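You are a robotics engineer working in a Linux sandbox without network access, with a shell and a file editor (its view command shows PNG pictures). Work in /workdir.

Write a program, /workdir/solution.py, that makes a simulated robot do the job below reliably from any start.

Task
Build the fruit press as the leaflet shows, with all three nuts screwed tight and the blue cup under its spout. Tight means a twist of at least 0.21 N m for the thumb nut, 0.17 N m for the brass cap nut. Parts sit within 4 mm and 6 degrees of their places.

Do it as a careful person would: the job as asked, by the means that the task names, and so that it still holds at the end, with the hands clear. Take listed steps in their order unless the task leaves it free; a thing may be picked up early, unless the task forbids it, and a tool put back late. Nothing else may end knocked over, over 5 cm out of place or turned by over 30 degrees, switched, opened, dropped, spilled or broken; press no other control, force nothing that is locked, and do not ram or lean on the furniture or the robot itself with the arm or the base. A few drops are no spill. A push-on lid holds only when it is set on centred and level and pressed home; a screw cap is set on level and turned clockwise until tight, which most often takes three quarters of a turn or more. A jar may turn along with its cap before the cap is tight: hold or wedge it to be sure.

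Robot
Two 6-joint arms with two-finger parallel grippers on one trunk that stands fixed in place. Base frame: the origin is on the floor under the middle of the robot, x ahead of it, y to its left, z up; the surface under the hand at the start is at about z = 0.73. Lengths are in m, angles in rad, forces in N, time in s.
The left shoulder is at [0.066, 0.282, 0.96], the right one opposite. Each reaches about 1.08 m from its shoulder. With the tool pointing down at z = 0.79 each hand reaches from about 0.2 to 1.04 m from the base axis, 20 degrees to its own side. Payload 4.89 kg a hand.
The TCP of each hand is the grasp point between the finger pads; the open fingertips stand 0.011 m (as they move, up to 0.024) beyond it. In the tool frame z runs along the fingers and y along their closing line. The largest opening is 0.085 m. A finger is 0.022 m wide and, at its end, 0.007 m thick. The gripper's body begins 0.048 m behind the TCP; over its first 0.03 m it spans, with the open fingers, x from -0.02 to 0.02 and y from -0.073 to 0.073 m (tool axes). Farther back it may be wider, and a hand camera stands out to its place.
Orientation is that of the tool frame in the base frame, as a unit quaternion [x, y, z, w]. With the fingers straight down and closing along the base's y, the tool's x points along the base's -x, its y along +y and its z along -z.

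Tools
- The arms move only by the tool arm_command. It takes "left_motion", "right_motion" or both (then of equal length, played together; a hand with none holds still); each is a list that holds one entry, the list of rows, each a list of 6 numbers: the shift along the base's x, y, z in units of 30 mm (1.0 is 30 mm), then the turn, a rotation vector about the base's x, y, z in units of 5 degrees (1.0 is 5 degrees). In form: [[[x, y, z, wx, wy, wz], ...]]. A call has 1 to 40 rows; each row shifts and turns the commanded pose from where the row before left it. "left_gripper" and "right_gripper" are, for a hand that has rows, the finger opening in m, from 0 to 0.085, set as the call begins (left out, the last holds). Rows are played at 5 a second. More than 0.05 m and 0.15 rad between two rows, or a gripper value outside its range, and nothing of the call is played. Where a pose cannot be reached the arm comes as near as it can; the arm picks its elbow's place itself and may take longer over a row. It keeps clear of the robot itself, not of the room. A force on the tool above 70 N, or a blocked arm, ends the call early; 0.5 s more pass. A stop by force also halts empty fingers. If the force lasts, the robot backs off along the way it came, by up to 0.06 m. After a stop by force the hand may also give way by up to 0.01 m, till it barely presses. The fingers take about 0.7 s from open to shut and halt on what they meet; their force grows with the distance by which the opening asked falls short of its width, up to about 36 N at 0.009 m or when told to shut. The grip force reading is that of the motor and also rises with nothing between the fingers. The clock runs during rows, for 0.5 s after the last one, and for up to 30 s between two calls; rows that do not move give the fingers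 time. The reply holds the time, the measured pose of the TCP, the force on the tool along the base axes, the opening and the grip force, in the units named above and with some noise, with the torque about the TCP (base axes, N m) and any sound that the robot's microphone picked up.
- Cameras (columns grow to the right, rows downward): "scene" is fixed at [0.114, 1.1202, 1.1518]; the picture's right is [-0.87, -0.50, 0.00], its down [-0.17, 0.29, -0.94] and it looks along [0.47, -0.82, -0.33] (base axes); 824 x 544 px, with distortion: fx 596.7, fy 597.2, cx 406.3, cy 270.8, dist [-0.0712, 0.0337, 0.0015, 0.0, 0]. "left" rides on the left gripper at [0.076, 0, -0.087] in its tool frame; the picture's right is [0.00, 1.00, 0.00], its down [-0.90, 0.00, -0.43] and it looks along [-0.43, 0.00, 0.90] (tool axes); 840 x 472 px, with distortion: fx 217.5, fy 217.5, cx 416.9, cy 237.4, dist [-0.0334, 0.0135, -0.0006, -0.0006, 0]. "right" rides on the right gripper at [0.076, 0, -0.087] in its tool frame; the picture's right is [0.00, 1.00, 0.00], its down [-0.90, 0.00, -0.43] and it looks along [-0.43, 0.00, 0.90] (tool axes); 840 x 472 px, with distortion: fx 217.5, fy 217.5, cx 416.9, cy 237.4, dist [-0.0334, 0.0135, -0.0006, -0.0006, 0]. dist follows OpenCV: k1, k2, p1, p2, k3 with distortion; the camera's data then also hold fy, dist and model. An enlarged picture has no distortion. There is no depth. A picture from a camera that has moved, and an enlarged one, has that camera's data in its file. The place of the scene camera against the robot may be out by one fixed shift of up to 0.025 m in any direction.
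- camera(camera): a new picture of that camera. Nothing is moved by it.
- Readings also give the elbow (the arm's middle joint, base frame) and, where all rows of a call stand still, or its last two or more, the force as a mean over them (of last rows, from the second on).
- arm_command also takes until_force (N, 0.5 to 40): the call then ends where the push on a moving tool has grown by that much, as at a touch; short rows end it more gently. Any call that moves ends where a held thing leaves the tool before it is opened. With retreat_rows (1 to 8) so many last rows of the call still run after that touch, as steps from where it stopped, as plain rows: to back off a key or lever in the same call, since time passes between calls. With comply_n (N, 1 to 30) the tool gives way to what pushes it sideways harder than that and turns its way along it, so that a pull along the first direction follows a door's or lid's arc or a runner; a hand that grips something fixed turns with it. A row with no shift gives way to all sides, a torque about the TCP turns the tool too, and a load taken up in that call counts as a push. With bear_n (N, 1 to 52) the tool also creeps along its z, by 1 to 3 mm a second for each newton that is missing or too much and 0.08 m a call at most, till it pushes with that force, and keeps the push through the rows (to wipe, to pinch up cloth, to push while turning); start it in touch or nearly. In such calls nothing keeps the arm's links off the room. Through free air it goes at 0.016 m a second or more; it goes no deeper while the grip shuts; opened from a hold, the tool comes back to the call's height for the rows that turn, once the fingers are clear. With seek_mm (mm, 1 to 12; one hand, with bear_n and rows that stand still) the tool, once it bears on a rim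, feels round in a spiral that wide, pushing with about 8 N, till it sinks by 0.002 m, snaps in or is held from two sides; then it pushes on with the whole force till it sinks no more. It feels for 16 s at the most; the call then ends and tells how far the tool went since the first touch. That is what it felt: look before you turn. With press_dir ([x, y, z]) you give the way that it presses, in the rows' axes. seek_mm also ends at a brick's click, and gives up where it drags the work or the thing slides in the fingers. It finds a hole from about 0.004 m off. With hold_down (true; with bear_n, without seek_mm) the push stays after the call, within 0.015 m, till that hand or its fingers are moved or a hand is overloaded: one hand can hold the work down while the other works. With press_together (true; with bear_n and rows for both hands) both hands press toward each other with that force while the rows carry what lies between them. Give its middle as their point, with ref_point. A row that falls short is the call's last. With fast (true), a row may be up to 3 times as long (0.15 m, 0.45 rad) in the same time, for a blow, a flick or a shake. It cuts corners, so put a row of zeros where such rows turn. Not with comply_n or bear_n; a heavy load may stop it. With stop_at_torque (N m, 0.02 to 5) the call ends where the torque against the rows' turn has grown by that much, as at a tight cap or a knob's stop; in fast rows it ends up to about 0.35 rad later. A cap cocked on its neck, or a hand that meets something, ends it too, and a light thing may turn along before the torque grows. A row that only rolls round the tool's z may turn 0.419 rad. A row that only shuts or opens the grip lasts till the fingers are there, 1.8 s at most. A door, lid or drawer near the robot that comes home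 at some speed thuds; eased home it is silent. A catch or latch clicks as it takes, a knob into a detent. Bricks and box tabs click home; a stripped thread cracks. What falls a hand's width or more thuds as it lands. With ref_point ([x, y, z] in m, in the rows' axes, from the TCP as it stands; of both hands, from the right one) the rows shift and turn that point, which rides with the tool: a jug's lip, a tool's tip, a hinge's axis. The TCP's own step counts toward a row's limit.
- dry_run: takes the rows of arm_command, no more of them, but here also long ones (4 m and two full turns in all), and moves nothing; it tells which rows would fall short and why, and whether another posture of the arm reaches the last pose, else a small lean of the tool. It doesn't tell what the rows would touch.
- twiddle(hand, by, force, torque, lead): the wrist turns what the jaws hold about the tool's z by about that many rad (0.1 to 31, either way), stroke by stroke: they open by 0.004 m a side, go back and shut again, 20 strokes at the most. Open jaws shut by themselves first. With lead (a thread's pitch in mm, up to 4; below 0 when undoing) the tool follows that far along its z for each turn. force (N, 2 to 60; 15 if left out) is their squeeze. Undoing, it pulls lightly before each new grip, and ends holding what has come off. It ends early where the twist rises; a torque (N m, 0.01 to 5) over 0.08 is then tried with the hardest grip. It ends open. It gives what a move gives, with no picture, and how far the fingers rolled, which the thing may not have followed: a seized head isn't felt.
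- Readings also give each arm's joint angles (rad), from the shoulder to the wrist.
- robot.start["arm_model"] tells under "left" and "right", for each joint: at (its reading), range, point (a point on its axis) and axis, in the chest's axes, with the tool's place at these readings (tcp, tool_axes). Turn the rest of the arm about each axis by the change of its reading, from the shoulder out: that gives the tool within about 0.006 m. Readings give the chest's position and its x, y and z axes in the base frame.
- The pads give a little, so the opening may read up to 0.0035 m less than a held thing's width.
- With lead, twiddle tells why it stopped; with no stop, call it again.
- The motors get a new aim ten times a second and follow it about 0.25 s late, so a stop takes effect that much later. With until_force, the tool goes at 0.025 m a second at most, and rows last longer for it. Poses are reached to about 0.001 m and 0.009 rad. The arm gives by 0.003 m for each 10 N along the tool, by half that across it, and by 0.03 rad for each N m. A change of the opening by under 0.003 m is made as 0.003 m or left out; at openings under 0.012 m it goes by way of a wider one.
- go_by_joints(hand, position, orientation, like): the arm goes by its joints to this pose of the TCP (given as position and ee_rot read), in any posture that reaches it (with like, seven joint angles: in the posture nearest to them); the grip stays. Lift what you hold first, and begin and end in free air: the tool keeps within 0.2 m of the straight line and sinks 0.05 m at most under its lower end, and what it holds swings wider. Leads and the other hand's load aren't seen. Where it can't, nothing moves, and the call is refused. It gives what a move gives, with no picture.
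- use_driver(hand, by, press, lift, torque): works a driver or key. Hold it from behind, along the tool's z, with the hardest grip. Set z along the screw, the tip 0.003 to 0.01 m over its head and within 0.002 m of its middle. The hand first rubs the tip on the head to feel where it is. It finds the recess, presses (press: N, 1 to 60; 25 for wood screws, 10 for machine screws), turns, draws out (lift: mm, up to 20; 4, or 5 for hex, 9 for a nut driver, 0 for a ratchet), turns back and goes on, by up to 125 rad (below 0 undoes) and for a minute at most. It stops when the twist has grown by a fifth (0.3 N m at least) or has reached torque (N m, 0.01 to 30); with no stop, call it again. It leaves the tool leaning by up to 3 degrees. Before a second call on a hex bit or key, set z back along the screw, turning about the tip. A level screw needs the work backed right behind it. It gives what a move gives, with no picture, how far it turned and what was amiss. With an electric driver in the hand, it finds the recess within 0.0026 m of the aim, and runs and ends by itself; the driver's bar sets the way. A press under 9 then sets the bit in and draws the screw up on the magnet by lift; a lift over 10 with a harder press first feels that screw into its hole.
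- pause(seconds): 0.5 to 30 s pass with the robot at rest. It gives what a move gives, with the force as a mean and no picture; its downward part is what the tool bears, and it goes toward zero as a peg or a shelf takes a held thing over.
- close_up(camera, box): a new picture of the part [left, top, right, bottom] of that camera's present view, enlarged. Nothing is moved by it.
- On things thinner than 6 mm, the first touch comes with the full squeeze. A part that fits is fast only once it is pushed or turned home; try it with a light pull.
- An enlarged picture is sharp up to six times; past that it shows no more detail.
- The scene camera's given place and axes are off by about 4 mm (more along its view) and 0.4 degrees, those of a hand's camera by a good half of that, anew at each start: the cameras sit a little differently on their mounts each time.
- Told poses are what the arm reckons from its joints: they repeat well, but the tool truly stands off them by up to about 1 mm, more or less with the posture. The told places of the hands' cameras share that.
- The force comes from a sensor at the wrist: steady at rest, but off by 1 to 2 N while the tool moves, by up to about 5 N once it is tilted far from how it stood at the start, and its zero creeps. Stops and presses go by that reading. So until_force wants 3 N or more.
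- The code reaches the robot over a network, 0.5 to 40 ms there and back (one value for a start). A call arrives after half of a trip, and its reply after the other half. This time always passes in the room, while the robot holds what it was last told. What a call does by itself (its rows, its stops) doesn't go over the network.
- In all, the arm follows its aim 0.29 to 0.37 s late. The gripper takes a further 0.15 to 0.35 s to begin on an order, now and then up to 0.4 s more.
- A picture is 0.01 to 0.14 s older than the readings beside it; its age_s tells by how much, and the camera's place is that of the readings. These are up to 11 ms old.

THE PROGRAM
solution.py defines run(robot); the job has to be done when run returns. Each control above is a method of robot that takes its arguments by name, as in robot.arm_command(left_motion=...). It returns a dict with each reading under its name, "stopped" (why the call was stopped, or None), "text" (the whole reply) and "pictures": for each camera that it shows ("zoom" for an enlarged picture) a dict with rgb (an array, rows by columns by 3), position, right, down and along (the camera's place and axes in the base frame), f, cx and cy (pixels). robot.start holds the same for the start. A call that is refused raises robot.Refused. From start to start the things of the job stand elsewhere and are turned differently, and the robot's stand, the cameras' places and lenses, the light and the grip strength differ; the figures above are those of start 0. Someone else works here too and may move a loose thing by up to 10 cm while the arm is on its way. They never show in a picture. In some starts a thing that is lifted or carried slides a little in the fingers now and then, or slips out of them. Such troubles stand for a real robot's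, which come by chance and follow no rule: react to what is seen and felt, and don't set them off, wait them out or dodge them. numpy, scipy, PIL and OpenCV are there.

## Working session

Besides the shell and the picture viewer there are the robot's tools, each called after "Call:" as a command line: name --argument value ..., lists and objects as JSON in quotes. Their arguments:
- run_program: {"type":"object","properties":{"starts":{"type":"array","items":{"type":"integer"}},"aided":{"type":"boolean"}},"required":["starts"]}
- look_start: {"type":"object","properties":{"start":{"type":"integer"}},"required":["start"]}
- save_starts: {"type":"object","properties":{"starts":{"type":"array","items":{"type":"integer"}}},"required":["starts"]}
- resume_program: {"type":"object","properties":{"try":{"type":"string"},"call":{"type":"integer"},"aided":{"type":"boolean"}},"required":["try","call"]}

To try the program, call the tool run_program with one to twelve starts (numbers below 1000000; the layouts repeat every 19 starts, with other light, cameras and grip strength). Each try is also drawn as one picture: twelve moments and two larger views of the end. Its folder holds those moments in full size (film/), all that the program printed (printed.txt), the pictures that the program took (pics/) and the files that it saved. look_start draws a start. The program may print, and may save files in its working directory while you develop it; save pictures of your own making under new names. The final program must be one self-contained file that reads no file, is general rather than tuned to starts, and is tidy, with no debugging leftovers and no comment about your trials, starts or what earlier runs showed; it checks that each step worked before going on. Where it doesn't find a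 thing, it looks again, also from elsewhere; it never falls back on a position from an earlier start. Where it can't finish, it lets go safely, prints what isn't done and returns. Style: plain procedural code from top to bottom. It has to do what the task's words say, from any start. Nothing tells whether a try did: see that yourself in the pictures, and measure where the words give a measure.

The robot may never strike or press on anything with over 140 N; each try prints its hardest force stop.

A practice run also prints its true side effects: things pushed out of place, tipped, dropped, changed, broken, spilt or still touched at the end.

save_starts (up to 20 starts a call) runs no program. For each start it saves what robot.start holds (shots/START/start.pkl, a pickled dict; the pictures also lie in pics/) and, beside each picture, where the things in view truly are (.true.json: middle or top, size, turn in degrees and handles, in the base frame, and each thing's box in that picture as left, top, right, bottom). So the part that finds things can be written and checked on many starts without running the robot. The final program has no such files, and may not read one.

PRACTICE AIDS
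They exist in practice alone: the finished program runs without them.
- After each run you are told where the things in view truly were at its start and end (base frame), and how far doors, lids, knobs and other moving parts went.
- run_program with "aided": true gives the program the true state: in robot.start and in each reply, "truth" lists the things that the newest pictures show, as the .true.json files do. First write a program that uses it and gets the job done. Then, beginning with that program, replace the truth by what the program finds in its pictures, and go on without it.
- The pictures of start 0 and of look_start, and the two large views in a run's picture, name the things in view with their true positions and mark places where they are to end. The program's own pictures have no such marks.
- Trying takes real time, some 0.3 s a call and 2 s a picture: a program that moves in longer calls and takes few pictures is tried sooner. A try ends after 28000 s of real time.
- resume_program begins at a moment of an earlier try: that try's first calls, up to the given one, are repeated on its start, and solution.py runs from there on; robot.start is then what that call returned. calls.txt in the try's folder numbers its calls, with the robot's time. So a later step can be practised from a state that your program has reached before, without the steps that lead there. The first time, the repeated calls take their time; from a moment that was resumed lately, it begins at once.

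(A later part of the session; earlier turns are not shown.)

```bash
cd /workdir; ls; ls src dev; wc -l src/*; cat src/00_head* src/10_geometry* src/20_parts*
```

```text
dev
m.png
m1.png
m2.png
m3.png
pics
runs
shots
solution.py
src
start0
dev:
D17.pkl
F2.pkl
L17.pkl
S17.pkl
base0.py
build.py
cfg.json
draw.py
eng.py
fit2.py
fit3.py
fit4.py
fitL.py
fitR.py
hooks.py
lg.sh
mont.py
p_floor.py
p_hoop.py
p_small.py
shapefit.py
t_cal.py
t_col.py
t_reach.py
t_search.py
t_surv.py
tools.py
x_gather.py
x_grip.py
x_shapes.py
x_steps.py

src:
00_head.py
10_geometry.py
20_parts.py
30_vision.py
35_search.py
40_room.py
45_motion.py
50_find.py
55_handle.py
60_run.py
   33 src/00_head.py
  123 src/10_geometry.py
  116 src/20_parts.py
  146 src/30_vision.py
  110 src/35_search.py
  111 src/40_room.py
  160 src/45_motion.py
  121 src/50_find.py
  211 src/55_handle.py
   55 src/60_run.py
 1186 total
"""Builds the fruit press in the leaflet's order, finding every part with the hand cameras.

Poses are 4 x 4 frames in the base frame (m, rad). A part's frame has its origin under its middle; the stand's x runs
along its posts and its -y through the gap for the spout."""
from functools import lru_cache

import cv2
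import numpy as np
from numpy.linalg import inv, norm
from scipy.spatial import ConvexHull
from scipy.spatial.transform import Rotation

HANDS = ("left", "right")
SIDE = {"left": 1, "right": -1}
OPEN = 0.085

STATE = {}     # the robot and the table's height
READINGS = {}  # the robot's newest readings
AIM = {}       # hand: the commanded pose
BASE = {}      # hand: where the arm's base axis meets its shoulder's height
LENS = {}      # hand: the camera's wide picture, for its lens data
BALANCE = {}   # hand: the colour gains that make white things white
CAMERA = {}    # hand: the camera's told pose in the tool frame
MOUNT = {}     # hand: the calibrated correction to that pose
WORLD = {}     # name: pose of each part that is not in a hand
HELD = {}      # hand: (name, pose in the tool frame)
BUILT = []     # the names of the parts that are in place


class Setback(Exception):
    """A step did not work out and may be tried again."""


# ---------------------------------------------------------------- frames

def frame(position=(0, 0, 0), yaw=0.0):
    """A level frame at this position, turned by yaw about the vertical."""
    T = np.eye(4)
    T[:2, :2] = [[np.cos(yaw), -np.sin(yaw)], [np.sin(yaw), np.cos(yaw)]]
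    T[:3, 3] = position
    return T


def at(x=0.0, y=0.0, z=0.0, degrees=0.0):
    """The same from millimetres and degrees."""
    return frame((x / 1000, y / 1000, z / 1000), np.radians(degrees))


def twist(x):
    """The frame for a shift x[:3] and a rotation vector x[3:6]."""
    T = frame(x[:3])
    T[:3, :3] = cv2.Rodrigues(np.array(x[3:6], float))[0]
    return T


def shifted(T, dx=0.0, dy=0.0, dz=0.0):
    return frame((dx, dy, dz)) @ T


def apply(T, points):
    return np.asarray(points, float) @ T[:3, :3].T + T[:3, 3]


def yaw_of(T):
    return np.arctan2(T[1, 0] - T[0, 1], T[0, 0] + T[1, 1])


def tilt_of(T):
    return np.arccos(np.clip(T[2, 2], -1, 1))


def turn_between(A, B):
    return Rotation.from_matrix(B[:3, :3] @ A[:3, :3].T).as_rotvec()


def wrap(angle, period=2 * np.pi):
    return (angle + period / 2) % period - period / 2


def apart(A, B):
    """Level distance between two frames."""
    return norm(A[:2, 3] - B[:2, 3])


# ---------------------------------------------------------------- shapes, as unions of convex solids (mm)

def lathe(profile, x=0.0, y=0.0, sides=36, phase=0.0):
    """Corners of a convex solid of revolution; profile lists (radius, height)."""
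    a = np.radians(phase) + np.arange(sides) * 2 * np.pi / sides
    return np.vstack([np.c_[x + r * np.cos(a), y + r * np.sin(a), a * 0 + z] for r, z in profile])


def rod(radius, z0, z1, x=0.0, y=0.0, sides=36):
    return lathe([(radius, z0), (radius, z1)], x, y, sides)


def block(x0, x1, y0, y1, z0, z1):
    return np.array([(x, y, z) for x in (x0, x1) for y in (y0, y1) for z in (z0, z1)], float)


def turned(points, degrees):
    return apply(frame(yaw=np.radians(degrees)), points)


def wall(profile, angles, x=0.0):
    """A ring's segments between these angles; profile is its convex cross-section."""
    section = np.array([(r, 0, z) for r, z in profile], float)
    return [np.vstack([turned(section, a), turned(section, b)]) + (x, 0, 0) for a, b in zip(angles, angles[1:])]


def tube(r0, r1, z0, z1, angles, x=0.0):
    return wall([(r0, z0), (r1, z0), (r1, z1), (r0, z1)], angles, x)


def hull_of(points):
    hull = ConvexHull(points)
    planes = hull.equations[np.unique(hull.equations.round(5), axis=0, return_index=True)[1]]
    middle = (points.min(0) + points.max(0)) / 2
    return hull, (planes, middle, norm(points - middle, axis=1).max())


def shape(solids, spacing, plain=()):
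    """Points along the outer edges of the solids; the plain solids hide edges but have none."""
    corners = [np.asarray(s, float) / 1000 for s in list(solids) + list(plain)]
    hulls, bodies = zip(*map(hull_of, corners))
    rows = []
    for k, hull in enumerate(hulls[:len(solids)]):
        normals = hull.equations[:, :3]
        for i, (triangle, neighbours) in enumerate(zip(hull.simplices, hull.neighbors)):
            for c, j in enumerate(neighbours):
                if j > i and normals[i] @ normals[j] < 0.9999:
                    a, b = corners[k][np.delete(triangle, c)]
                    count = max(1, int(round(norm(b - a) * 1000 / spacing)))
                    rows += [np.r_[a + (b - a) * (m + 0.5) / count, (b - a) / norm(b - a), normals[i], normals[j], k]
                             for m in range(count)]
    rows = np.array(rows).reshape(-1, 13)
    for k, (planes, _, _) in enumerate(bodies):
        rows = rows[(rows[:, 12] == k) | ((rows[:, :3] @ planes[:, :3].T + planes[:, 3]).max(1) > 5e-5)]
    return {"points": rows[:, :3], "tangents": rows[:, 3:6], "n1": rows[:, 6:9], "n2": rows[:, 9:12],
            "bodies": bodies, "solids": corners, "corners": np.vstack(corners)}


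def hidden(points, eye, bodies):
    """Which points the convex bodies hide from the eye."""
    rays = eye - points
    out = np.zeros(len(points), bool)
    for planes, middle, radius in bodies:
        t = np.clip(((middle - points) * rays).sum(1) / (rays * rays).sum(1), 0, 1)
        near = np.flatnonzero(~out & (norm(points + t[:, None] * rays - middle, axis=1) < radius))
        if len(near):
            height = points[near] @ planes[:, :3].T + planes[:, 3]
            slope = rays[near] @ planes[:, :3].T
            t = -height / np.where(np.abs(slope) < 1e-12, 1e-12, slope)
            out[near] = np.where(slope <= -1e-12, t, 0).max(1) < np.where(slope > -1e-12, t, 1).min(1)
    return out


# ---------------------------------------------------------------- the parts

POST_X, POST_TOP, STUD_TOP, PLATE_TOP = 106, 200, 232, 70
PAN_FLOOR, SLOT_FLOOR, SLOT_RADIUS, HOOP_SEAT = 4, 5, 49.5, 77
CUP_OUT = 125
RACK = [(x, y) for y in (-35, 35) for x in range(-112, 113, 56)]
TRAY_TOP = 0.005
STAVE = np.vstack([block(-12, 12, -4.5, 4.5, 2.2, 85.8), block(-10.9, 10.9, -3.4, 3.4, 0, 88)])


def arc(count, start=0, end=360):
    return np.linspace(start, end, count + 1)


def ring_wall(angles):
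    return wall([(78.8, PLATE_TOP), (86.2, PLATE_TOP), (86.2, 80), (81.2, 80), (78.8, 77)], angles)


def stand_shape():
    solids = [np.vstack([rod(29.3, 59.6, PLATE_TOP - 0.7, x, y, 24) for x in (-98.3, 98.3) for y in (-60.3, 60.3)])]
    solids += ring_wall(arc(28, -79.2, 259.2))
    for x in (-POST_X, POST_X):
        solids += [rod(12, PLATE_TOP, 77.7, x), rod(8, 77.7, POST_TOP, x), rod(3.9, POST_TOP, 226.5, x, sides=16),
                   lathe([(3.2, 226.5), (3.2, STUD_TOP - 1), (2.2, STUD_TOP)], x, sides=16)]
    return shape(solids, 5)


def pan_shape():
    solids = wall([(72.8, 0), (77.8, 0), (77.8, 22.3), (75.2, 22.3), (72.8, 19.2)], arc(28, -80.1, 260.1))
    solids += [block(x - 1.35, x + 1.35, -119.6, -73.2, 0, 16) for x in (-10.95, 10.95)]
    lug = [(x, y, z) for x in (-12, 12) for y, z in ((60.6, PAN_FLOOR), (66, PAN_FLOOR), (66, 12.3), (63, 12.3), (60.6, 8))]
    solids += [turned(lug, 72 * k) for k in range(5)]
    return shape(solids, 4, [rod(72.5, 0, PAN_FLOOR), block(-9.6, 9.6, -119.6, -70, 0, PAN_FLOOR)])


def floor_shape():
    k = 1 / np.cos(np.pi / 10)
    solids = wall([(54.5 * k, 0), (59.8 * k, 0), (59.8 * k, 21), (56.5 * k, 21), (54.5 * k, 18)], arc(10))
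    solids.append(lathe([(43.7 * k, 0), (43.7 * k, 21.5)], sides=10))
    return shape(solids, 4, [lathe([(57 * k, 0), (57 * k, SLOT_FLOOR)], sides=10)])


def bar_shape():
    solids = [block(-96, 96, -9, 9, 2, 17.6), rod(17.9, 0, 28), rod(7.2, 28, 68.5, sides=24), rod(11, 68.5, 72.5),
              lathe([(7.5, 72.5), (7.5, 86.3), (5.3, 88.2)], sides=4), rod(2.8, 88.2, 100, sides=16)]
    for x in (-POST_X, POST_X):
        solids += tube(4.6, 13.9, 0, 20.3, arc(24), x)
    return shape(solids, 3)


def wheel_shape():
    ball = lathe([(4.1, 0), (8, 4.4), (8, 11.6), (4.1, 16)], 50, sides=12)
    spoke = rod(4.4, 14, 44, sides=12)[:, ::-1] + (0, 0, 8)
    return shape(tube(8.25, 18.8, 0, 16, arc(4)) + [turned(s, 90 * k) for k in range(4) for s in (ball, spoke)], 3)


def part(model, colour, level, symmetry):
    """level: height (mm) of the outline that is searched for; symmetry: equal turns in a circle, 0 if round."""
    return dict(model, colour=colour, level=level / 1000, symmetry=symmetry)


PARTS = {
    "stand": part(stand_shape(), "red", PLATE_TOP, 2),
    "cup": part(shape(wall([(25, 0), (28.9, 54), (25.7, 54), (22, 0)], arc(36)), 4, [rod(23, 0, 3)]), "blue", 54, 0),
    "pan": part(pan_shape(), "grey", 22, 1),
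    "floor": part(floor_shape(), "dark", 21, 10),
    "stave": part(shape([STAVE], 2), "wood", 88, 2),
    "rack": part(shape([STAVE + (x, y, 0) for x, y in RACK], 3,
                       [block(x - 15.5, x + 15.5, y - 8, y + 8, 0, 22) for x, y in RACK]), "wood", 88, 2),
    "hoop": part(shape(wall([(57, 0), (61.4, 0), (61.4, 20), (45.5, 20), (45.5, 16)], arc(48)), 4), "grey", 20, 0),
    "plunger": part(shape([rod(42.5, 0, 16), lathe([(16, 16), (16, 88), (14, 90)]), rod(11.9, 90, 91)], 4),
                    "wood", 16, 0),
    "crossbar": part(bar_shape(), "red", 19, 2),
    "thumb nut": part(shape([lathe([(14.7, 6.3), (14.7, 19), (13.1, 21)]), rod(8, 0, 6.3)], 2), "dark", 18, 0),
    "handwheel": part(wheel_shape(), "red or dark", 14, 4),
    "cap nut": part(shape([lathe([(12.2, 0), (12.2, 16.1), (8.55, 20.3)])], 2), "brass", 17, 0),
}
RING_BACK = shape(ring_wall(arc(4, 66, 114)), 2)
RING_BACK = dict(RING_BACK, **{key: RING_BACK[key][np.abs(RING_BACK["points"][:, 0]) < 0.012]
                               for key in ("points", "tangents", "n1", "n2")})
FIXTURES = {"holder": shape([block(-15.5, 15.5, -8, 8, 0, 22)], 4),
            "leaflet": shape([], 1, [block(0.37 * z, 200, -240, 240, 0, z + 15) for z in range(0, 280, 15)])}


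def kind_of(name):
    return name.rstrip(" 0123456789")


def model_of(name):
    return FIXTURES.get(kind_of(name)) or PARTS[kind_of(name)]


def scenery(*without):
    return [(model_of(name), T) for name, T in WORLD.items() if name not in without]


def fingertip(width):
    """How far the fingertips stand beyond the TCP at this opening."""
    return np.sqrt(0.05715 ** 2 - (width / 2 - 0.0052) ** 2) - 0.0330


@lru_cache(None)
def hand_shape(width_mm):
    """The gripper with its camera, in the tool frame."""
    half, tip = width_mm / 2, fingertip(width_mm / 1000) * 1000
    elbow = 64 + half * 0.28
    finger = [block(-11, 11, half, half + 7, tip - 38, tip), block(-11, 11, half + 6, half + 13, tip - 42, tip - 6),
              np.vstack([block(-19, 19, half, half + 29, tip - 52, tip - 41), block(-19, 19, 5, elbow, -98, tip - 85)])]
    body = np.vstack([block(-19, 19, -18, 18, -60, -48), block(-19, 19, -42, 42, -105, -78)])
    return shape([], 1, finger + [f * (1, -1, 1) for f in finger] + [body, rod(39, -200, -97, sides=12),
                                                                   block(-54, -30, -25, 25, -128, -81)])


CAMERA_BODY = shape([], 1, [block(59, 100, -25, 25, -118, -78)])
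```

```bash
cd /workdir; cat src/30_vision* src/35_search*
```

```text
# ---------------------------------------------------------------- fitting shapes to pictures

NUDGES = [twist(1e-5 * axis) for axis in np.eye(6)]


def camera_of(view):
    return view["told"] @ MOUNT[view["hand"]]


def pixels(view, camera, points):
    q = (points - camera[:3, 3]) @ camera[:3, :3]
    depth = np.maximum(q[..., 2], 1e-3)
    x, y = q[..., 0] / depth, q[..., 1] / depth
    if "dist" in view:
        k1, k2, p1, p2 = view["dist"][:4]
        r2 = np.minimum(x * x + y * y, 6.0)
        gain = 1 + k1 * r2 + k2 * r2 * r2
        x, y = x * gain + 2 * p1 * x * y + p2 * (r2 + 2 * x * x), y * gain + p1 * (r2 + 2 * y * y) + 2 * p2 * x * y
    return np.stack([view["cx"] + view["f"] * x, view["cy"] + view.get("fy", view["f"]) * y], -1)


def visible_edges(view, model, T, others):
    """Indices of the model's edge points that this view should show."""
    camera = camera_of(view)
    eye = apply(inv(T), camera[:3, 3])
    P, n1, n2 = model["points"], model["n1"], model["n2"]
    rays = (eye - P) / norm(eye - P, axis=1)[:, None]
    f1, f2 = (rays * n1).sum(1), (rays * n2).sum(1)
    drawn = (f1 * f2 < 0) | ((f1 > 0) & (f2 > 0) & ((n1 * n2).sum(1) < 0.85))
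    drawn &= np.abs((rays * model["tangents"]).sum(1)) < 0.95
    drawn &= apply(T, P)[:, 2] > STATE["table"] + TRAY_TOP + 0.003
    uv = pixels(view, camera, apply(T, P))
    rows, columns = view["rgb"].shape[:2]
    index = np.flatnonzero(drawn & (uv > 5).all(1) & (uv < (columns - 6, rows - 6)).all(1))
    lifted = P[index] + 1e-4 * (n1 + n2)[index]
    keep = ~hidden(lifted, eye, model["bodies"])
    for other, W in list(others) + view["fingers"]:
        keep[keep] = ~hidden(apply(inv(W) @ T, lifted[keep]), apply(inv(W), camera[:3, 3]), other["bodies"])
    return index[keep]


def edge_candidates(view, uv, normals, step):
    """The strongest colour edges along each normal: their offsets in pixels and their weights."""
    blur = round(max(0.8, 0.6 * step) * 2) / 2
    if blur not in view["blurred"]:
        view["blurred"][blur] = cv2.GaussianBlur(view["rgb"].astype(np.float32), (0, 0), blur)
    offsets = np.arange(-15, 16) * step
    profile = 0
    for side in (-2.0, 0.0, 2.0):
        line = uv[:, None] + offsets[None, :, None] * normals[:, None] + side * (normals[:, ::-1] * (1, -1))[:, None]
        profile = profile + cv2.remap(view["blurred"][blur], line.astype(np.float32), None, cv2.INTER_LINEAR,
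                                      borderMode=cv2.BORDER_REPLICATE) / 3
    change = profile[:, 2:] - profile[:, :-2]
    slope = norm(change - 0.5 * change.mean(2, keepdims=True), axis=2) / (profile[:, 1:-1].mean(2) + 60)
    before, here, after = slope[:, :-2], slope[:, 1:-1], slope[:, 2:]
    peaks = np.where((here > before) & (here >= after), here, 0)
    exact = offsets[2:-2] + step * 0.5 * (after - before) / np.maximum(2 * here - before - after, 1e-9)
    best = np.argsort(-peaks, axis=1)[:, :4]
    strength = np.take_along_axis(peaks, best, 1)
    weights = strength ** 3 / (strength ** 3 + 0.03 ** 3) * np.sqrt(strength / (strength[:, :1] + 1e-9))
    return np.where(strength > 0, np.take_along_axis(exact, best, 1), 0), weights


def measure_edges(view, points, tangents, reach):
    """Looks for edges within reach (m) across these world points."""
    camera = camera_of(view)
    uv = pixels(view, camera, points)
    along = pixels(view, camera, points + 1e-4 * tangents) - uv
    normals = along[:, ::-1] * (1, -1) / (norm(along, axis=1)[:, None] + 1e-12)
    scale = view["f"] / np.median((points - camera[:3, 3]) @ camera[:3, 2])
    step = max(0.6, reach * scale / 12)
    return (uv, normals, step, scale) + edge_candidates(view, uv, normals, step)


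def solve_edges(jacobian, offsets, weights, widths, prior, x):
    """The step that lays the most points on edges, each point choosing softly among its candidates."""
    dx = np.zeros(len(x))
    for shrink in (1.0, 1.0, 0.7, 0.7, 0.5, 0.5, 0.35, 0.35):
        width = np.maximum(widths * shrink, 0.9)[:, None]
        w = weights * np.exp(-0.5 * ((offsets - (jacobian @ dx)[:, None]) / width) ** 2)
        w = w / (w.sum(1, keepdims=True) + 0.25) / width ** 2
        H = (jacobian * w.sum(1)[:, None]).T @ jacobian + np.diag(prior ** -2.0)
        dx = np.linalg.solve(H, jacobian.T @ (w * offsets).sum(1) - x / prior ** 2)
    return dx


def fit_all(views, things, slack, reaches, others=(), mount=None, pivot=np.eye(4)):
    """Adjusts the poses of things, a list of (model, pose), and with mount that hand's camera too.

    slack gives how far a pose may move along and about the axes of pivot, a frame in the thing's own.
    Returns the poses and their scores."""
    count = 6 * len(things)
    prior = np.maximum(np.r_[np.tile(slack, len(things)), [0.002] * 3 + [0.004] * 3], 1e-7)
    x = np.zeros(count + 6)
    first_mount = MOUNT[mount] if mount else None
    poses = [T for _, T in things]
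    for reach in reaches:
        blocks = []
        for view in views:
            camera = camera_of(view)
            for k, (model, _) in enumerate(things):
                T = poses[k]
                rest = [(m, W) for j, ((m, _), W) in enumerate(zip(things, poses)) if j != k]
                index = visible_edges(view, model, T, list(others) + rest)
                if len(index) < 6:
                    continue
                P = model["points"][index]
                uv, normals, step, _, offsets, weights = measure_edges(
                    view, apply(T, P), model["tangents"][index] @ T[:3, :3].T, reach)
                J = np.zeros((len(P), len(x)))
                for i, nudge in enumerate(NUDGES):
                    if slack[i]:
                        moved = apply(T @ pivot @ nudge @ inv(pivot), P)
                        J[:, 6 * k + i] = ((pixels(view, camera, moved) - uv) * normals).sum(1) / 1e-5
                    if mount:
                        J[:, count + i] = ((pixels(view, camera @ nudge, apply(T, P)) - uv) * normals).sum(1) / 1e-5
                blocks.append((J, offsets, weights, np.full(len(P), 5 * step if step > 0.6 else 2.0)))
        if not blocks:
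            return poses, [0.0] * len(things)
        x += solve_edges(*map(np.concatenate, zip(*blocks)), prior, x)
        poses = [T @ pivot @ twist(x[6 * k:6 * k + 6]) @ inv(pivot) for k, (_, T) in enumerate(things)]
        if mount:
            MOUNT[mount] = first_mount @ twist(x[count:])
    placed = [(model, T) for (model, _), T in zip(things, poses)]
    return poses, [score(views, *placed[k], list(others) + placed[:k] + placed[k + 1:]) for k in range(len(placed))]


def fit(views, model, T, slack, reaches, others=(), pivot=np.eye(4)):
    slack = np.multiply(slack, [1, 1, 1, 1, 1, model["symmetry"] > 0])
    poses, scores = fit_all(views, [(model, T)], slack, reaches, others, pivot=pivot)
    return poses[0], scores[0]


def score(views, model, T, others=()):
    """The share of the model's visible edge points that lie on an edge in the pictures."""
    hits = [np.zeros(0)]
    for view in views:
        index = visible_edges(view, model, T, others)
        if len(index) >= 6:
            _, _, _, scale, offsets, weights = measure_edges(
                view, apply(T, model["points"][index]), model["tangents"][index] @ T[:3, :3].T, 0)
            hits.append((weights * np.exp(-0.5 * (offsets / max(1.0, 0.0003 * scale)) ** 2)).max(1))
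    hits = np.concatenate(hits)
    return hits.sum() / (len(hits) + 5)


# ---------------------------------------------------------------- searching pictures for parts

def coloured(rgb, colour):
    """How well each pixel has this colour, from 0 to 1."""
    r, g, b = np.moveaxis(np.log(rgb + 6.0), -1, 0)
    warm, yellow = r - g, g - b

    def above(value, limit, softness):
        return np.clip((value - limit) / softness + 0.5, 0, 1)

    grey = above(0.27, np.abs(warm), 0.1) * above(0.3, np.abs(yellow), 0.1)
    dark = grey * above(np.log(0.6 * np.percentile(rgb.max(-1), 90) + 6), np.maximum(r, b), 0.25)
    red = above(warm, 0.62, 0.15)
    return {"red": red, "dark": dark, "red or dark": np.maximum(red, dark), "grey": grey * (1 - 0.7 * dark),
            "blue": above(b - r, 0.45, 0.2), "brass": above(yellow - warm, 0.36, 0.16),
            "wood": above(r - b, 0.35, 0.15) * (1 - red)}[colour]


def top_view(view, middle, z, radius, cell):
    """The picture as it would lie on the level z; rows run along y and columns along x."""
    steps = np.arange(-int(radius / cell), int(radius / cell) + 1) * cell
    x, y = np.meshgrid(middle[0] + steps, middle[1] + steps)
    uv = pixels(view, camera_of(view), np.stack([x, y, x * 0 + z], -1)).astype(np.float32)
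    rgb = cv2.remap(cv2.GaussianBlur(view["rgb"].astype(np.float32), (0, 0), 0.7), uv, None, cv2.INTER_LINEAR,
                    borderMode=cv2.BORDER_REPLICATE)
    return rgb * BALANCE[view["hand"]], x, y, (uv > 0).all(-1) & (uv < view["rgb"].shape[1::-1]).all(-1)


def edge_field(rgb):
    """Edge directions as doubled angles, with a strength that saturates."""
    smooth = cv2.GaussianBlur(rgb, (0, 0), 0.8)
    gx, gy = (cv2.Sobel(smooth, -1, dx, 1 - dx) / (8 * smooth.mean(2, keepdims=True) + 480) for dx in (1, 0))
    c, s = (gx * gx - gy * gy).sum(2), 2 * (gx * gy).sum(2)
    strength = np.hypot(c, s) + 0.025 ** 2
    return c / strength, s / strength


def outline_template(model, rest, level, yaw, cell):
    """The outline and the filled section of a part at this level, as correlation kernels."""
    T = frame(yaw=yaw) @ rest
    P, t = apply(T, model["points"]), model["tangents"] @ T[:3, :3].T
    upward = (model["n1"] + model["n2"]) @ T[2, :3] > -0.01
    keep = (np.abs(P[:, 2] - level) < 0.0045) & (np.abs(t[:, 2]) < 0.3) & upward
    half = int(np.abs(P[keep, :2]).max() / cell) + 3
    column, row = (np.round(P[keep, :2] / cell).astype(int) + half).T
    angle = 2 * np.arctan2(t[keep, 0], -t[keep, 1])
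    kernels = np.zeros((3, 2 * half + 1, 2 * half + 1), np.float32)
    np.add.at(kernels[0], (row, column), np.cos(angle) / keep.sum())
    np.add.at(kernels[1], (row, column), np.sin(angle) / keep.sum())
    for corners in model["solids"]:
        Q = apply(T, corners)
        if abs(Q[:, 2].max() - level) < 0.0045:
            cv2.fillConvexPoly(kernels[2], cv2.convexHull(np.round(Q[:, :2] / cell).astype(np.int32) + half), 1)
    kernels[2] /= kernels[2].sum()
    return kernels


def search(view, model, middle, radius, foot, count, rest=np.eye(4), level=None, symmetry=None):
    """The likeliest poses of a part that rests on the height foot, within radius of middle."""
    level = model["level"] if level is None else level
    symmetry = model["symmetry"] if symmetry is None else symmetry
    size = norm(apply(rest, model["corners"])[:, :2], axis=1).max()
    cell = 0.001 if size < 0.03 else 0.0015 if size < 0.07 else 0.002
    rgb, x, y, seen = top_view(view, middle, foot + level, radius + size, cell)
    fields = [f * seen for f in edge_field(rgb) + (coloured(rgb, model["colour"]).astype(np.float32),)]
    turns = int(2 * np.pi / symmetry * size / cell / 2.5) + 1 if symmetry else 1
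    best, best_yaw = np.full(x.shape, -1.0), np.zeros(x.shape)
    for yaw in np.arange(turns) * 2 * np.pi / max(symmetry, 1) / turns:
        c, s, fill = (cv2.filter2D(f, -1, k, borderType=cv2.BORDER_CONSTANT)
                      for f, k in zip(fields, outline_template(model, rest, level, yaw, cell)))
        value = (c + s + 0.2) * np.clip(fill / 0.7, 0, 1)
        best_yaw[value > best] = yaw
        best = np.maximum(best, value)
    best[np.hypot(x - middle[0], y - middle[1]) > radius] = -1
    found = []
    while len(found) < count and best.max() > 0.3:
        peak = np.unravel_index(best.argmax(), best.shape)
        found.append((frame((x[peak], y[peak], foot), best_yaw[peak]) @ rest, best[peak]))
        best[np.hypot(x - x[peak], y - y[peak]) < max(0.012, size / 4)] = -1
    return found


def likeliest(views, model, T, moves, others, cell=0.001):
    """The pose T @ move whose edges lie best on those in the pictures, blurred to this cell size."""
    poses = T @ np.array(moves)
    turn = poses[:, :3, :3].transpose(0, 2, 1)
    value = np.zeros(len(poses))
    for view in views:
        camera = camera_of(view)
        index = visible_edges(view, model, T, others)
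        index = index[::len(index) // 300 + 1]
        if len(index) >= 6:
            points = model["points"][index] @ turn + poses[:, None, :3, 3]
            uv = pixels(view, camera, points)
            along = pixels(view, camera, points + 1e-4 * model["tangents"][index] @ turn) - uv
            angle = 2 * np.arctan2(along[..., 0], -along[..., 1])
            zoom = min(1, norm(points[0].mean(0) - camera[:3, 3]) / view["f"] / cell)
            small = cv2.resize(view["rgb"].astype(np.float32), None, fx=zoom, fy=zoom, interpolation=cv2.INTER_AREA)
            c, s = (cv2.remap(field, ((uv + 0.5) * zoom - 0.5).astype(np.float32), None, cv2.INTER_LINEAR)
                    for field in edge_field(small))
            value += (c * np.cos(angle) + s * np.sin(angle)).sum(1)
    return poses[value.argmax()] if value.any() else T


def nearby(model):
    """Level moves of up to 12 mm and 16 degrees."""
    steps = np.arange(-12, 13, 2)
    angles = {0: [0], 1: range(-16, 17, 2)}.get(model["symmetry"], range(-6, 7, 2))
    return [at(x, y, 0, a) for x in steps for y in steps for a in angles]
```

```bash
cd /workdir; cat src/40_room* src/45_motion* src/50_find*
```

```text
# ---------------------------------------------------------------- room for the arms

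DOWN = np.diag([-1.0, 1.0, -1.0, 1.0])
MAP_CELL, MAP_CORNER, MAP_SIZE = 0.002, np.array([0.0, -0.8]), (600, 900)
UPPER_ARM, FOREARM, LINK_RADIUS = 0.425, 0.392, 0.055
BALL = LINK_RADIUS / 1000 * lathe([(1000 * np.sin(a), -1000 * np.cos(a)) for a in (0.15, 0.4, 0.7, 1.0, 1.5)], sides=13)


def cells(points):
    """Rows and columns of these points on the maps."""
    column, row = np.clip(np.round((points[:, :2] - MAP_CORNER) / MAP_CELL), 0, np.subtract(MAP_SIZE, 1)).T
    return row.astype(np.int32), column.astype(np.int32)


def disc(radius):
    return cv2.getStructuringElement(cv2.MORPH_ELLIPSE, (2 * round(radius / MAP_CELL) + 1,) * 2)


def height_map(margin, *without):
    """The top of everything that is known to stand on the table, widened by margin."""
    heights = np.full(MAP_SIZE[::-1], STATE["table"], np.float32)
    solids = [apply(T, solid) for model, T in scenery(*without) for solid in model["solids"]]
    for corners in sorted(solids, key=lambda c: c[:, 2].max()):
        cv2.fillConvexPoly(heights, cv2.convexHull(np.c_[cells(corners)[::-1]]), float(corners[:, 2].max()))
    return cv2.dilate(heights, disc(margin))


@lru_cache(None)
def hand_points(width_mm):
    """Points all over the surface of the gripper and its camera, in the tool frame."""
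    points = []
    for model in (hand_shape(width_mm), CAMERA_BODY):
        for corners, (planes, _, _) in zip(model["solids"], model["bodies"]):
            axes = [np.linspace(a, b, int((b - a) / 0.005) + 2) for a, b in zip(corners.min(0), corners.max(0))]
            grid = np.stack(np.meshgrid(*axes), -1).reshape(-1, 3)
            depth = -(grid @ planes[:, :3].T + planes[:, 3]).max(1)
            points += [corners, grid[(depth > -1e-6) & (depth < 0.003)]]
    return np.vstack(points)


def heading(hand, point):
    """The direction of the arm's plane while its wrist is over this point."""
    d = point[:2] - BASE[hand][:2]
    return np.arctan2(d[1], d[0]) + SIDE[hand] * np.arcsin(min(1, 0.134 / norm(d)))


def posture(hand, T):
    """The tool's lean (a rotation vector) and roll, both against the arm's heading."""
    M = frame(yaw=-heading(hand, T[:3, 3] - 0.242 * T[:3, 2])) @ T @ DOWN
    return turn_between(frame(yaw=yaw_of(M)), M), yaw_of(M)


def arm_points(hand, T):
    """Points on the underside of wrist and forearm, or None if the pose is out of reach."""
    centre = T[:3, 3] - 0.242 * T[:3, 2]
    ahead, left, up = frame(yaw=heading(hand, centre))[:3, :3].T
    axis = np.cross(T[:3, 2], left)
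    inner = centre - 0.1 * axis / norm(axis)
    outer = inner + 0.127 * SIDE[hand] * left
    r, h = (outer - BASE[hand]) @ ahead, (outer - BASE[hand]) @ up
    span = np.hypot(r, h)
    lean, roll = posture(hand, T)
    if not 0.2 < span < UPPER_ARM + FOREARM - 0.008 or abs(roll) > 2.9 - norm(lean) / 2:
        return None
    rise = np.arctan2(h, r) + np.arccos((UPPER_ARM ** 2 + span ** 2 - FOREARM ** 2) / (2 * UPPER_ARM * span))
    elbow = BASE[hand] + UPPER_ARM * (np.cos(rise) * ahead + np.sin(rise) * up)
    line = np.vstack([np.linspace(centre, inner, 8), np.linspace(inner, outer, 10), np.linspace(outer, elbow, 28)])
    return (line[:, None] + BALL).reshape(-1, 3)


def headroom(hand, T, width, heights, load=None):
    """The least height of arm, hand and load (name, pose in the tool) over the map; -inf if out of reach."""
    arm = arm_points(hand, T)
    if arm is None:
        return -np.inf
    points = [arm, apply(T, hand_points(round(width * 1000)))]
    if load:
        points.append(apply(T @ load[1], np.vstack([model_of(load[0])[key] for key in ("points", "corners")])))
    points = np.vstack(points)
    return (points[:, 2] - heights[cells(points)]).min()


def poses_between(hand, start, goal):
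    """Poses along the straight line, with the roll kept inside the wrist's range."""
    (lean0, roll0), (lean1, roll1) = posture(hand, start), posture(hand, goal)
    wrist0, wrist1 = (T[:3, 3] - 0.242 * T[:3, 2] for T in (start, goal))
    turn = abs(roll1 - roll0 + heading(hand, wrist1) - heading(hand, wrist0)) + norm(lean1 - lean0)
    count = int(max(apart(start, goal) / 0.035, turn / 0.125)) + 1
    return [frame(start[:3, 3] + s * (goal - start)[:3, 3], heading(hand, wrist0 + s * (wrist1 - wrist0)))
            @ twist(np.r_[0, 0, 0, lean0 + s * (lean1 - lean0)]) @ frame(yaw=roll0 + s * (roll1 - roll0)) @ DOWN
            for s in np.linspace(0, 1, count + 1)]


def route(hand, start, goal, width, load=None):
    """Poses that rise from start, pass over everything and end straight above goal; None if there are none."""
    line = poses_between(hand, start, goal)
    for margin, above in ((0.024, 0.025), (0.018, 0.015)):
        heights = height_map(margin)
        lifts = np.zeros(len(line))
        for _ in range(2):
            lifts += [np.clip(above - headroom(hand, shifted(T, dz=dz), width, heights, load), 0, 1)
                      for T, dz in zip(line, lifts)]
        z = lifts + [T[2, 3] for T in line]
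        z = np.minimum(np.maximum.accumulate(z), np.maximum.accumulate(z[::-1])[::-1])
        z = np.maximum(z, np.maximum(np.r_[z[1:], 0], np.r_[0, z[:-1]]))
        poses = [shifted(T, dz=height - T[2, 3]) for T, height in zip(line, z)]
        if all(arm_points(hand, T) is not None for T in poses):
            return poses
    return None


# ---------------------------------------------------------------- moving and looking

STILL = [0.0] * 6


def call(control, **arguments):
    reply = getattr(STATE["robot"], control)(**arguments)
    READINGS.update(reply)
    return reply


def tool(hand):
    T = frame(READINGS[hand + "_position"])
    T[:3, :3] = Rotation.from_quat(READINGS[hand + "_ee_rot"]).as_matrix()
    return T


def opening(hand):
    return float(np.clip(READINGS[hand + "_width"], 0, OPEN))


def pointing_down(hand, position, roll=0.0):
    return frame(position, heading(hand, np.array(position)) + roll) @ DOWN


def rows_between(start, goal, pace):
    shift, turn = (goal - start)[:3, 3], turn_between(start, goal)
    count = int(max(norm(shift) / pace, norm(turn) / 0.145)) + 1
    return [[float(v) for v in np.r_[shift / 0.03, turn / np.radians(5)] / count]] * count


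def play(hand, rows, width=None, **options):
    """Plays the rows, keeps track of the commanded pose, and returns the reason if they were stopped."""
    if width is not None:
        options[hand + "_gripper"] = float(width)
    for k in range(0, len(rows), 40):
        stopped = call("arm_command", **{hand + "_motion": [rows[k:k + 40]]}, **options)["stopped"]
        steps = np.array(rows[k:k + 40]) * np.repeat([0.03, np.radians(5)], 3)
        if stopped:
            way = steps[:, :3].sum(0)
            steps *= (tool(hand) - AIM[hand])[:3, 3] @ way / max(way @ way, 1e-9)
        for step in steps:
            AIM[hand] = frame(AIM[hand][:3, 3]) @ twist(step) @ frame(-AIM[hand][:3, 3]) @ AIM[hand]
        note("      resid", _mm(AIM[hand], tool(hand)))
        free = norm(READINGS[hand + "_wrist_force"]) < 6
        if norm((tool(hand) - AIM[hand])[:3, 3]) > 0.002 or norm(turn_between(tool(hand), AIM[hand])) > 0.02:
            AIM[hand] = tool(hand) if stopped or free else AIM[hand]
        elif free and not stopped and steps.any():
            AIM[hand][:3, 3] += (tool(hand) - AIM[hand])[:3, 3] / 2
        if stopped:
            return stopped
    return None


def glide(hand, goal, pace=0.02, width=None, **options):
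    """Goes straight to the goal, by at most pace a row."""
    return play(hand, rows_between(AIM[hand], goal, pace) + [STILL] * (1 + ("until_force" in options)), width, **options)


def rise(hand, height, pace=0.02):
    return glide(hand, shifted(AIM[hand], dz=height), pace)


def set_fingers(hand, width):
    play(hand, [STILL] * 2, width)


def travel(hand, goal, width=None):
    """Goes over everything to the goal, where the fingers have this opening."""
    start = AIM[hand]
    poses = route(hand, start, goal, opening(hand), HELD.get(hand))
    if poses is None:
        raise Setback(f"the {hand} arm has no way there")
    rows = rows_between(start, poses[0], 0.035) + [STILL] * int(poses[0][2, 3] > start[2, 3] + 0.02)
    for a, b in zip(poses, poses[1:]):
        rows += rows_between(a, b, 0.048)
    rows += [STILL] * int(poses[-1][2, 3] > goal[2, 3] + 0.02) + rows_between(poses[-1], goal, 0.035) + [STILL] * 2
    narrower = width is not None and width < opening(hand) + 0.003
    stopped = play(hand, rows, width if narrower else None)
    if not stopped and norm((tool(hand) - goal)[:3, 3]) > 0.002:
        stopped = glide(hand, goal)
    if stopped or norm((tool(hand) - goal)[:3, 3]) > 0.006:
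        raise Setback(f"the {hand} arm was held up on its way")
    if width is not None and not narrower:
        set_fingers(hand, width)


def park(hand):
    home = pointing_down(hand, BASE[hand] + (0.34, 0.24 * SIDE[hand], 0.18))
    if apart(tool(hand), home) > 0.02:
        travel(hand, home)


def take_turn(hand):
    """Gets the other arm out of this one's way."""
    park(HANDS[hand == "left"])


def as_view(hand, picture):
    told = frame(picture["position"])
    told[:3, :3] = Rotation.from_matrix(np.c_[picture["right"], picture["down"], picture["along"]]).as_matrix()
    fingers = [(hand_shape(round(opening(hand) * 1000)), tool(hand))]
    return dict(picture, told=told, hand=hand, blurred={}, fingers=fingers)


def look(hand, points):
    """A picture by the hand's camera, enlarged round these points."""
    size = np.array(LENS[hand]["rgb"].shape[1::-1], float)
    uv = pixels(LENS[hand], tool(hand) @ CAMERA[hand] @ MOUNT[hand], points)
    low, high = np.clip(uv.min(0) - 10, 0, size), np.clip(uv.max(0) + 10, 0, size)
    half = size * np.clip(((high - low) / size).max(), 1 / 6, 1) / 2
    middle = np.clip((low + high) / 2, half, size - half)
    box = [int(round(v)) for v in np.r_[middle - half, middle + half]]
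    return as_view(hand, call("close_up", camera=hand, box=box)["pictures"]["zoom"])


def look_at(hand, name, T):
    return look(hand, apply(T, model_of(name)["corners"]))


def around(point, radius, height=0.0):
    return point + rod(radius, 0, height, sides=12)


def look_over(hand, spot, radius, height=0.33, roll=None):
    """A picture of the table within radius of the spot, from as nearly above it as the arm gets."""
    take_turn(hand)
    heights = height_map(0.015)
    toward_base = (BASE[hand][:2] - spot) / norm(BASE[hand][:2] - spot)
    for back in np.arange(0, 0.25, 0.04):
        for lift in (0, 0.05, 0.1, 0.15):
            eye = np.r_[spot + back * toward_base, STATE["table"] + height + lift]
            T = frame(eye, 0 if roll is None else heading(hand, eye) + roll) @ frame((0.045, 0, 0)) @ DOWN
            if headroom(hand, T, OPEN, heights, HELD.get(hand)) > 0.015:
                travel(hand, T, None if hand in HELD else OPEN)
                return look(hand, around(np.r_[spot, STATE["table"]], radius, 0.06))
    raise Setback("a place is out of the arm's sight")


def feel_down(hand, depth, force=4.0):
    """Lowers the hand gently by up to depth and tells whether it touched."""
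    return bool(glide(hand, shifted(AIM[hand], dz=-depth), 0.002, until_force=force))


def begin(robot):
    for record in (STATE, READINGS, WORLD, HELD, BUILT):
        record.clear()
    STATE.update(robot=robot, table=0.73)
    READINGS.update(robot.start)
    for hand in HANDS:
        AIM[hand] = tool(hand)
        BASE[hand] = np.add(robot.start["chest position"], robot.start["arm_model"][hand]["point"][0])
        LENS[hand] = as_view(hand, robot.start["pictures"][hand])
        CAMERA[hand] = inv(tool(hand)) @ LENS[hand]["told"]
        MOUNT[hand] = np.eye(4)
        colours = LENS[hand]["rgb"].reshape(-1, 3)
        white = np.median(colours[colours[:, 2] >= np.percentile(colours[:, 2], 92)], 0)
        BALANCE[hand] = (white.mean() / white).astype(np.float32)


# ---------------------------------------------------------------- finding the parts

ROUGH = (0.006, 0.006, 0, 0, 0, 0.1)
LEVEL = (0.004, 0.004, 0, 0, 0, 0.05)
FREE = (0.004, 0.004, 0.003, 0.05, 0.05, 0.08)
FAR, NEAR = (0.008, 0.005, 0.003, 0.0015, 0.0008, 0.0005), (0.003, 0.0015, 0.0008, 0.0005)
SURE, LIKELY = 0.45, 0.2
STATIONS = [(x, y) for x in (0, 0.18, -0.14) for y in (0.3, 0, -0.3, 0.5, -0.5)]


def hand_near(spot):
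    return min(HANDS, key=lambda hand: norm(spot - BASE[hand][:2]))


def vacant(name, T):
    """Whether a part at this pose would stand clear of all the known ones."""
    corners = apply(T, model_of(name)["corners"])
    points = (corners + corners.mean(0)) / 2
    heights = height_map(0, name, "stand", "leaflet")
    return (heights[cells(points)] > points[:, 2] + 0.003).mean() < 0.3


def sighting(view, name, spot, radius):
    """How convincing the best match for the part in this view is, and its pose."""
    model, others = model_of(name), scenery(name)
    best = (0.0, None)
    foot = STATE["table"] + (0 if name == "stand" else TRAY_TOP)
    for T, value in search(view, model, spot, radius, foot, 3 if model["symmetry"] == 1 else 6):
        if value * 0.85 > best[0] and vacant(name, T):
            T = likeliest([view], model, T, nearby(model), others)
            T, quality = fit([view], model, T, ROUGH, (0.005, 0.003, 0.0015, 0.001), others)
            shown = len(visible_edges(view, model, T, others)) / (len(visible_edges(view, model, T, ())) + 1e-6)
            if value * quality * shown > best[0] and vacant(name, T):
                best = (value * quality * shown, T)
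    return best


def find(name, spots, seen=()):
    """Looks for a part in the views already taken, then from above one spot after the other."""
    WORLD.pop(name, None)
    best = (0.0, None)
    for k, (view, spot) in enumerate(list(seen) + [(None, spot) for spot in spots]):
        if best[0] > SURE or (best[0] > LIKELY and k >= max(len(seen), 2)):
            break
        try:
            view = view or look_over(hand_near(spot), spot, 0.19, roll=0.6 * (-1) ** k)
        except Setback:
            continue
        best = max(best, sighting(view, name, spot, 0.24), key=lambda match: match[0])
    if best[0] < LIKELY:
        raise Setback(f"the {kind_of(name)} is nowhere to be seen")
    WORLD[name] = best[1]


def stations():
    return [WORLD["stand"][:2, 3] + offset for offset in STATIONS]


def calibrate(hand, name, spots):
    """Views a level thing from above the spots with the wrist rolled, and fits the camera's mount to it."""
    take_turn(hand)
    model = model_of(name)
    for _ in range(3):
        groups = []
        for spot, roll in spots:
            point = apply(WORLD[name], np.divide(spot, 1000))
            travel(hand, pointing_down(hand, point + (0, 0, 0.06), roll), 0.06)
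            groups.append([look(hand, around(point - (0, 0, 0.05), 0.014, 0.05)), look_at(hand, name, WORLD[name])])
        MOUNT[hand] = np.eye(4)
        start = frame(np.r_[WORLD[name][:2, 3], STATE["table"] + TRAY_TOP * (name != "stand")], yaw_of(WORLD[name]))
        views = sum(groups, [])
        (T,), _ = fit_all(views, [(model, start)], (0.01, 0.01, 0, 0, 0, 0.05), FAR, mount=hand)
        if min(score(group, model, T) for group in groups) > 0.4:
            WORLD[name] = T
            return views
        MOUNT[hand] = np.eye(4)
        find(name, [WORLD[name][:2, 3]])
    raise Setback(f"the {hand} camera could not be calibrated")


def find_stand():
    """Finds the stand, feels its height, calibrates the left camera on it and tells which side has the gap."""
    middle = np.array([0.55, 0.15])
    value, T = max((sighting(LENS[hand], "stand", middle, 0.4) for hand in HANDS), key=lambda match: match[0])
    if value > SURE:
        WORLD["stand"] = T
    else:
        find("stand", [middle + offset for offset in STATIONS])
    take_turn("left")
    across = wrap(yaw_of(WORLD["stand"]) + np.pi / 2, np.pi)
    travel("left", frame(apply(WORLD["stand"], (0, 0, PLATE_TOP / 1000 + 0.045)), across) @ DOWN, 0)
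    if not feel_down("left", 0.05):
        raise Setback("the stand's plate was not felt")
    STATE["table"] = tool("left")[2, 3] - fingertip(0) - PLATE_TOP / 1000
    STATE["squeeze"] = 1.22 * READINGS["left_gripper_force"]
    rise("left", 0.02)
    views = calibrate("left", "stand", [((x, 0, STUD_TOP), roll) for x, roll in (
        (POST_X, -2.3), (POST_X, -0.7), (POST_X, 0.9), (-POST_X, 2.3), (-POST_X, 0))])
    WORLD["stand"] = max((WORLD["stand"] @ frame(yaw=a) for a in (0, np.pi)), key=lambda T: score(views, RING_BACK, T))


def survey():
    """Finds every part, and calibrates the right camera on the staves."""
    find_stand()
    left, middle, right = stations()[:3]
    seen = [(look_over("left", spot, 0.19), spot) for spot in (middle, left)][::-1]
    seen.append((look_over("right", right, 0.19), right))
    for name in ("cup", "floor", "hoop", "pan", "plunger"):
        find(name, stations(), seen)
    behind = max(apply(WORLD[name], model_of(name)["corners"])[:, 0].max() for name in WORLD if name != "stand")
    WORLD["leaflet"] = frame((behind + 0.04, left[1], STATE["table"]))
    for name in ("rack", "crossbar"):
        find(name, stations(), seen[::-1])
    calibrate("right", "rack", [((0, 35, 88), -2.2), ((0, 35, 88), 0), ((0, -35, 88), 2.2), ((56, -35, 88), 0.8)])
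    rack = WORLD.pop("rack")
    for k, (x, y) in enumerate(RACK):
        WORLD[f"stave {k}"] = WORLD[f"holder {k}"] = rack @ frame((x / 1000, y / 1000, 0))
    for name in ("crossbar", "handwheel", "cap nut", "thumb nut 0", "thumb nut 1"):
        find(name, stations(), seen[::-1])
```

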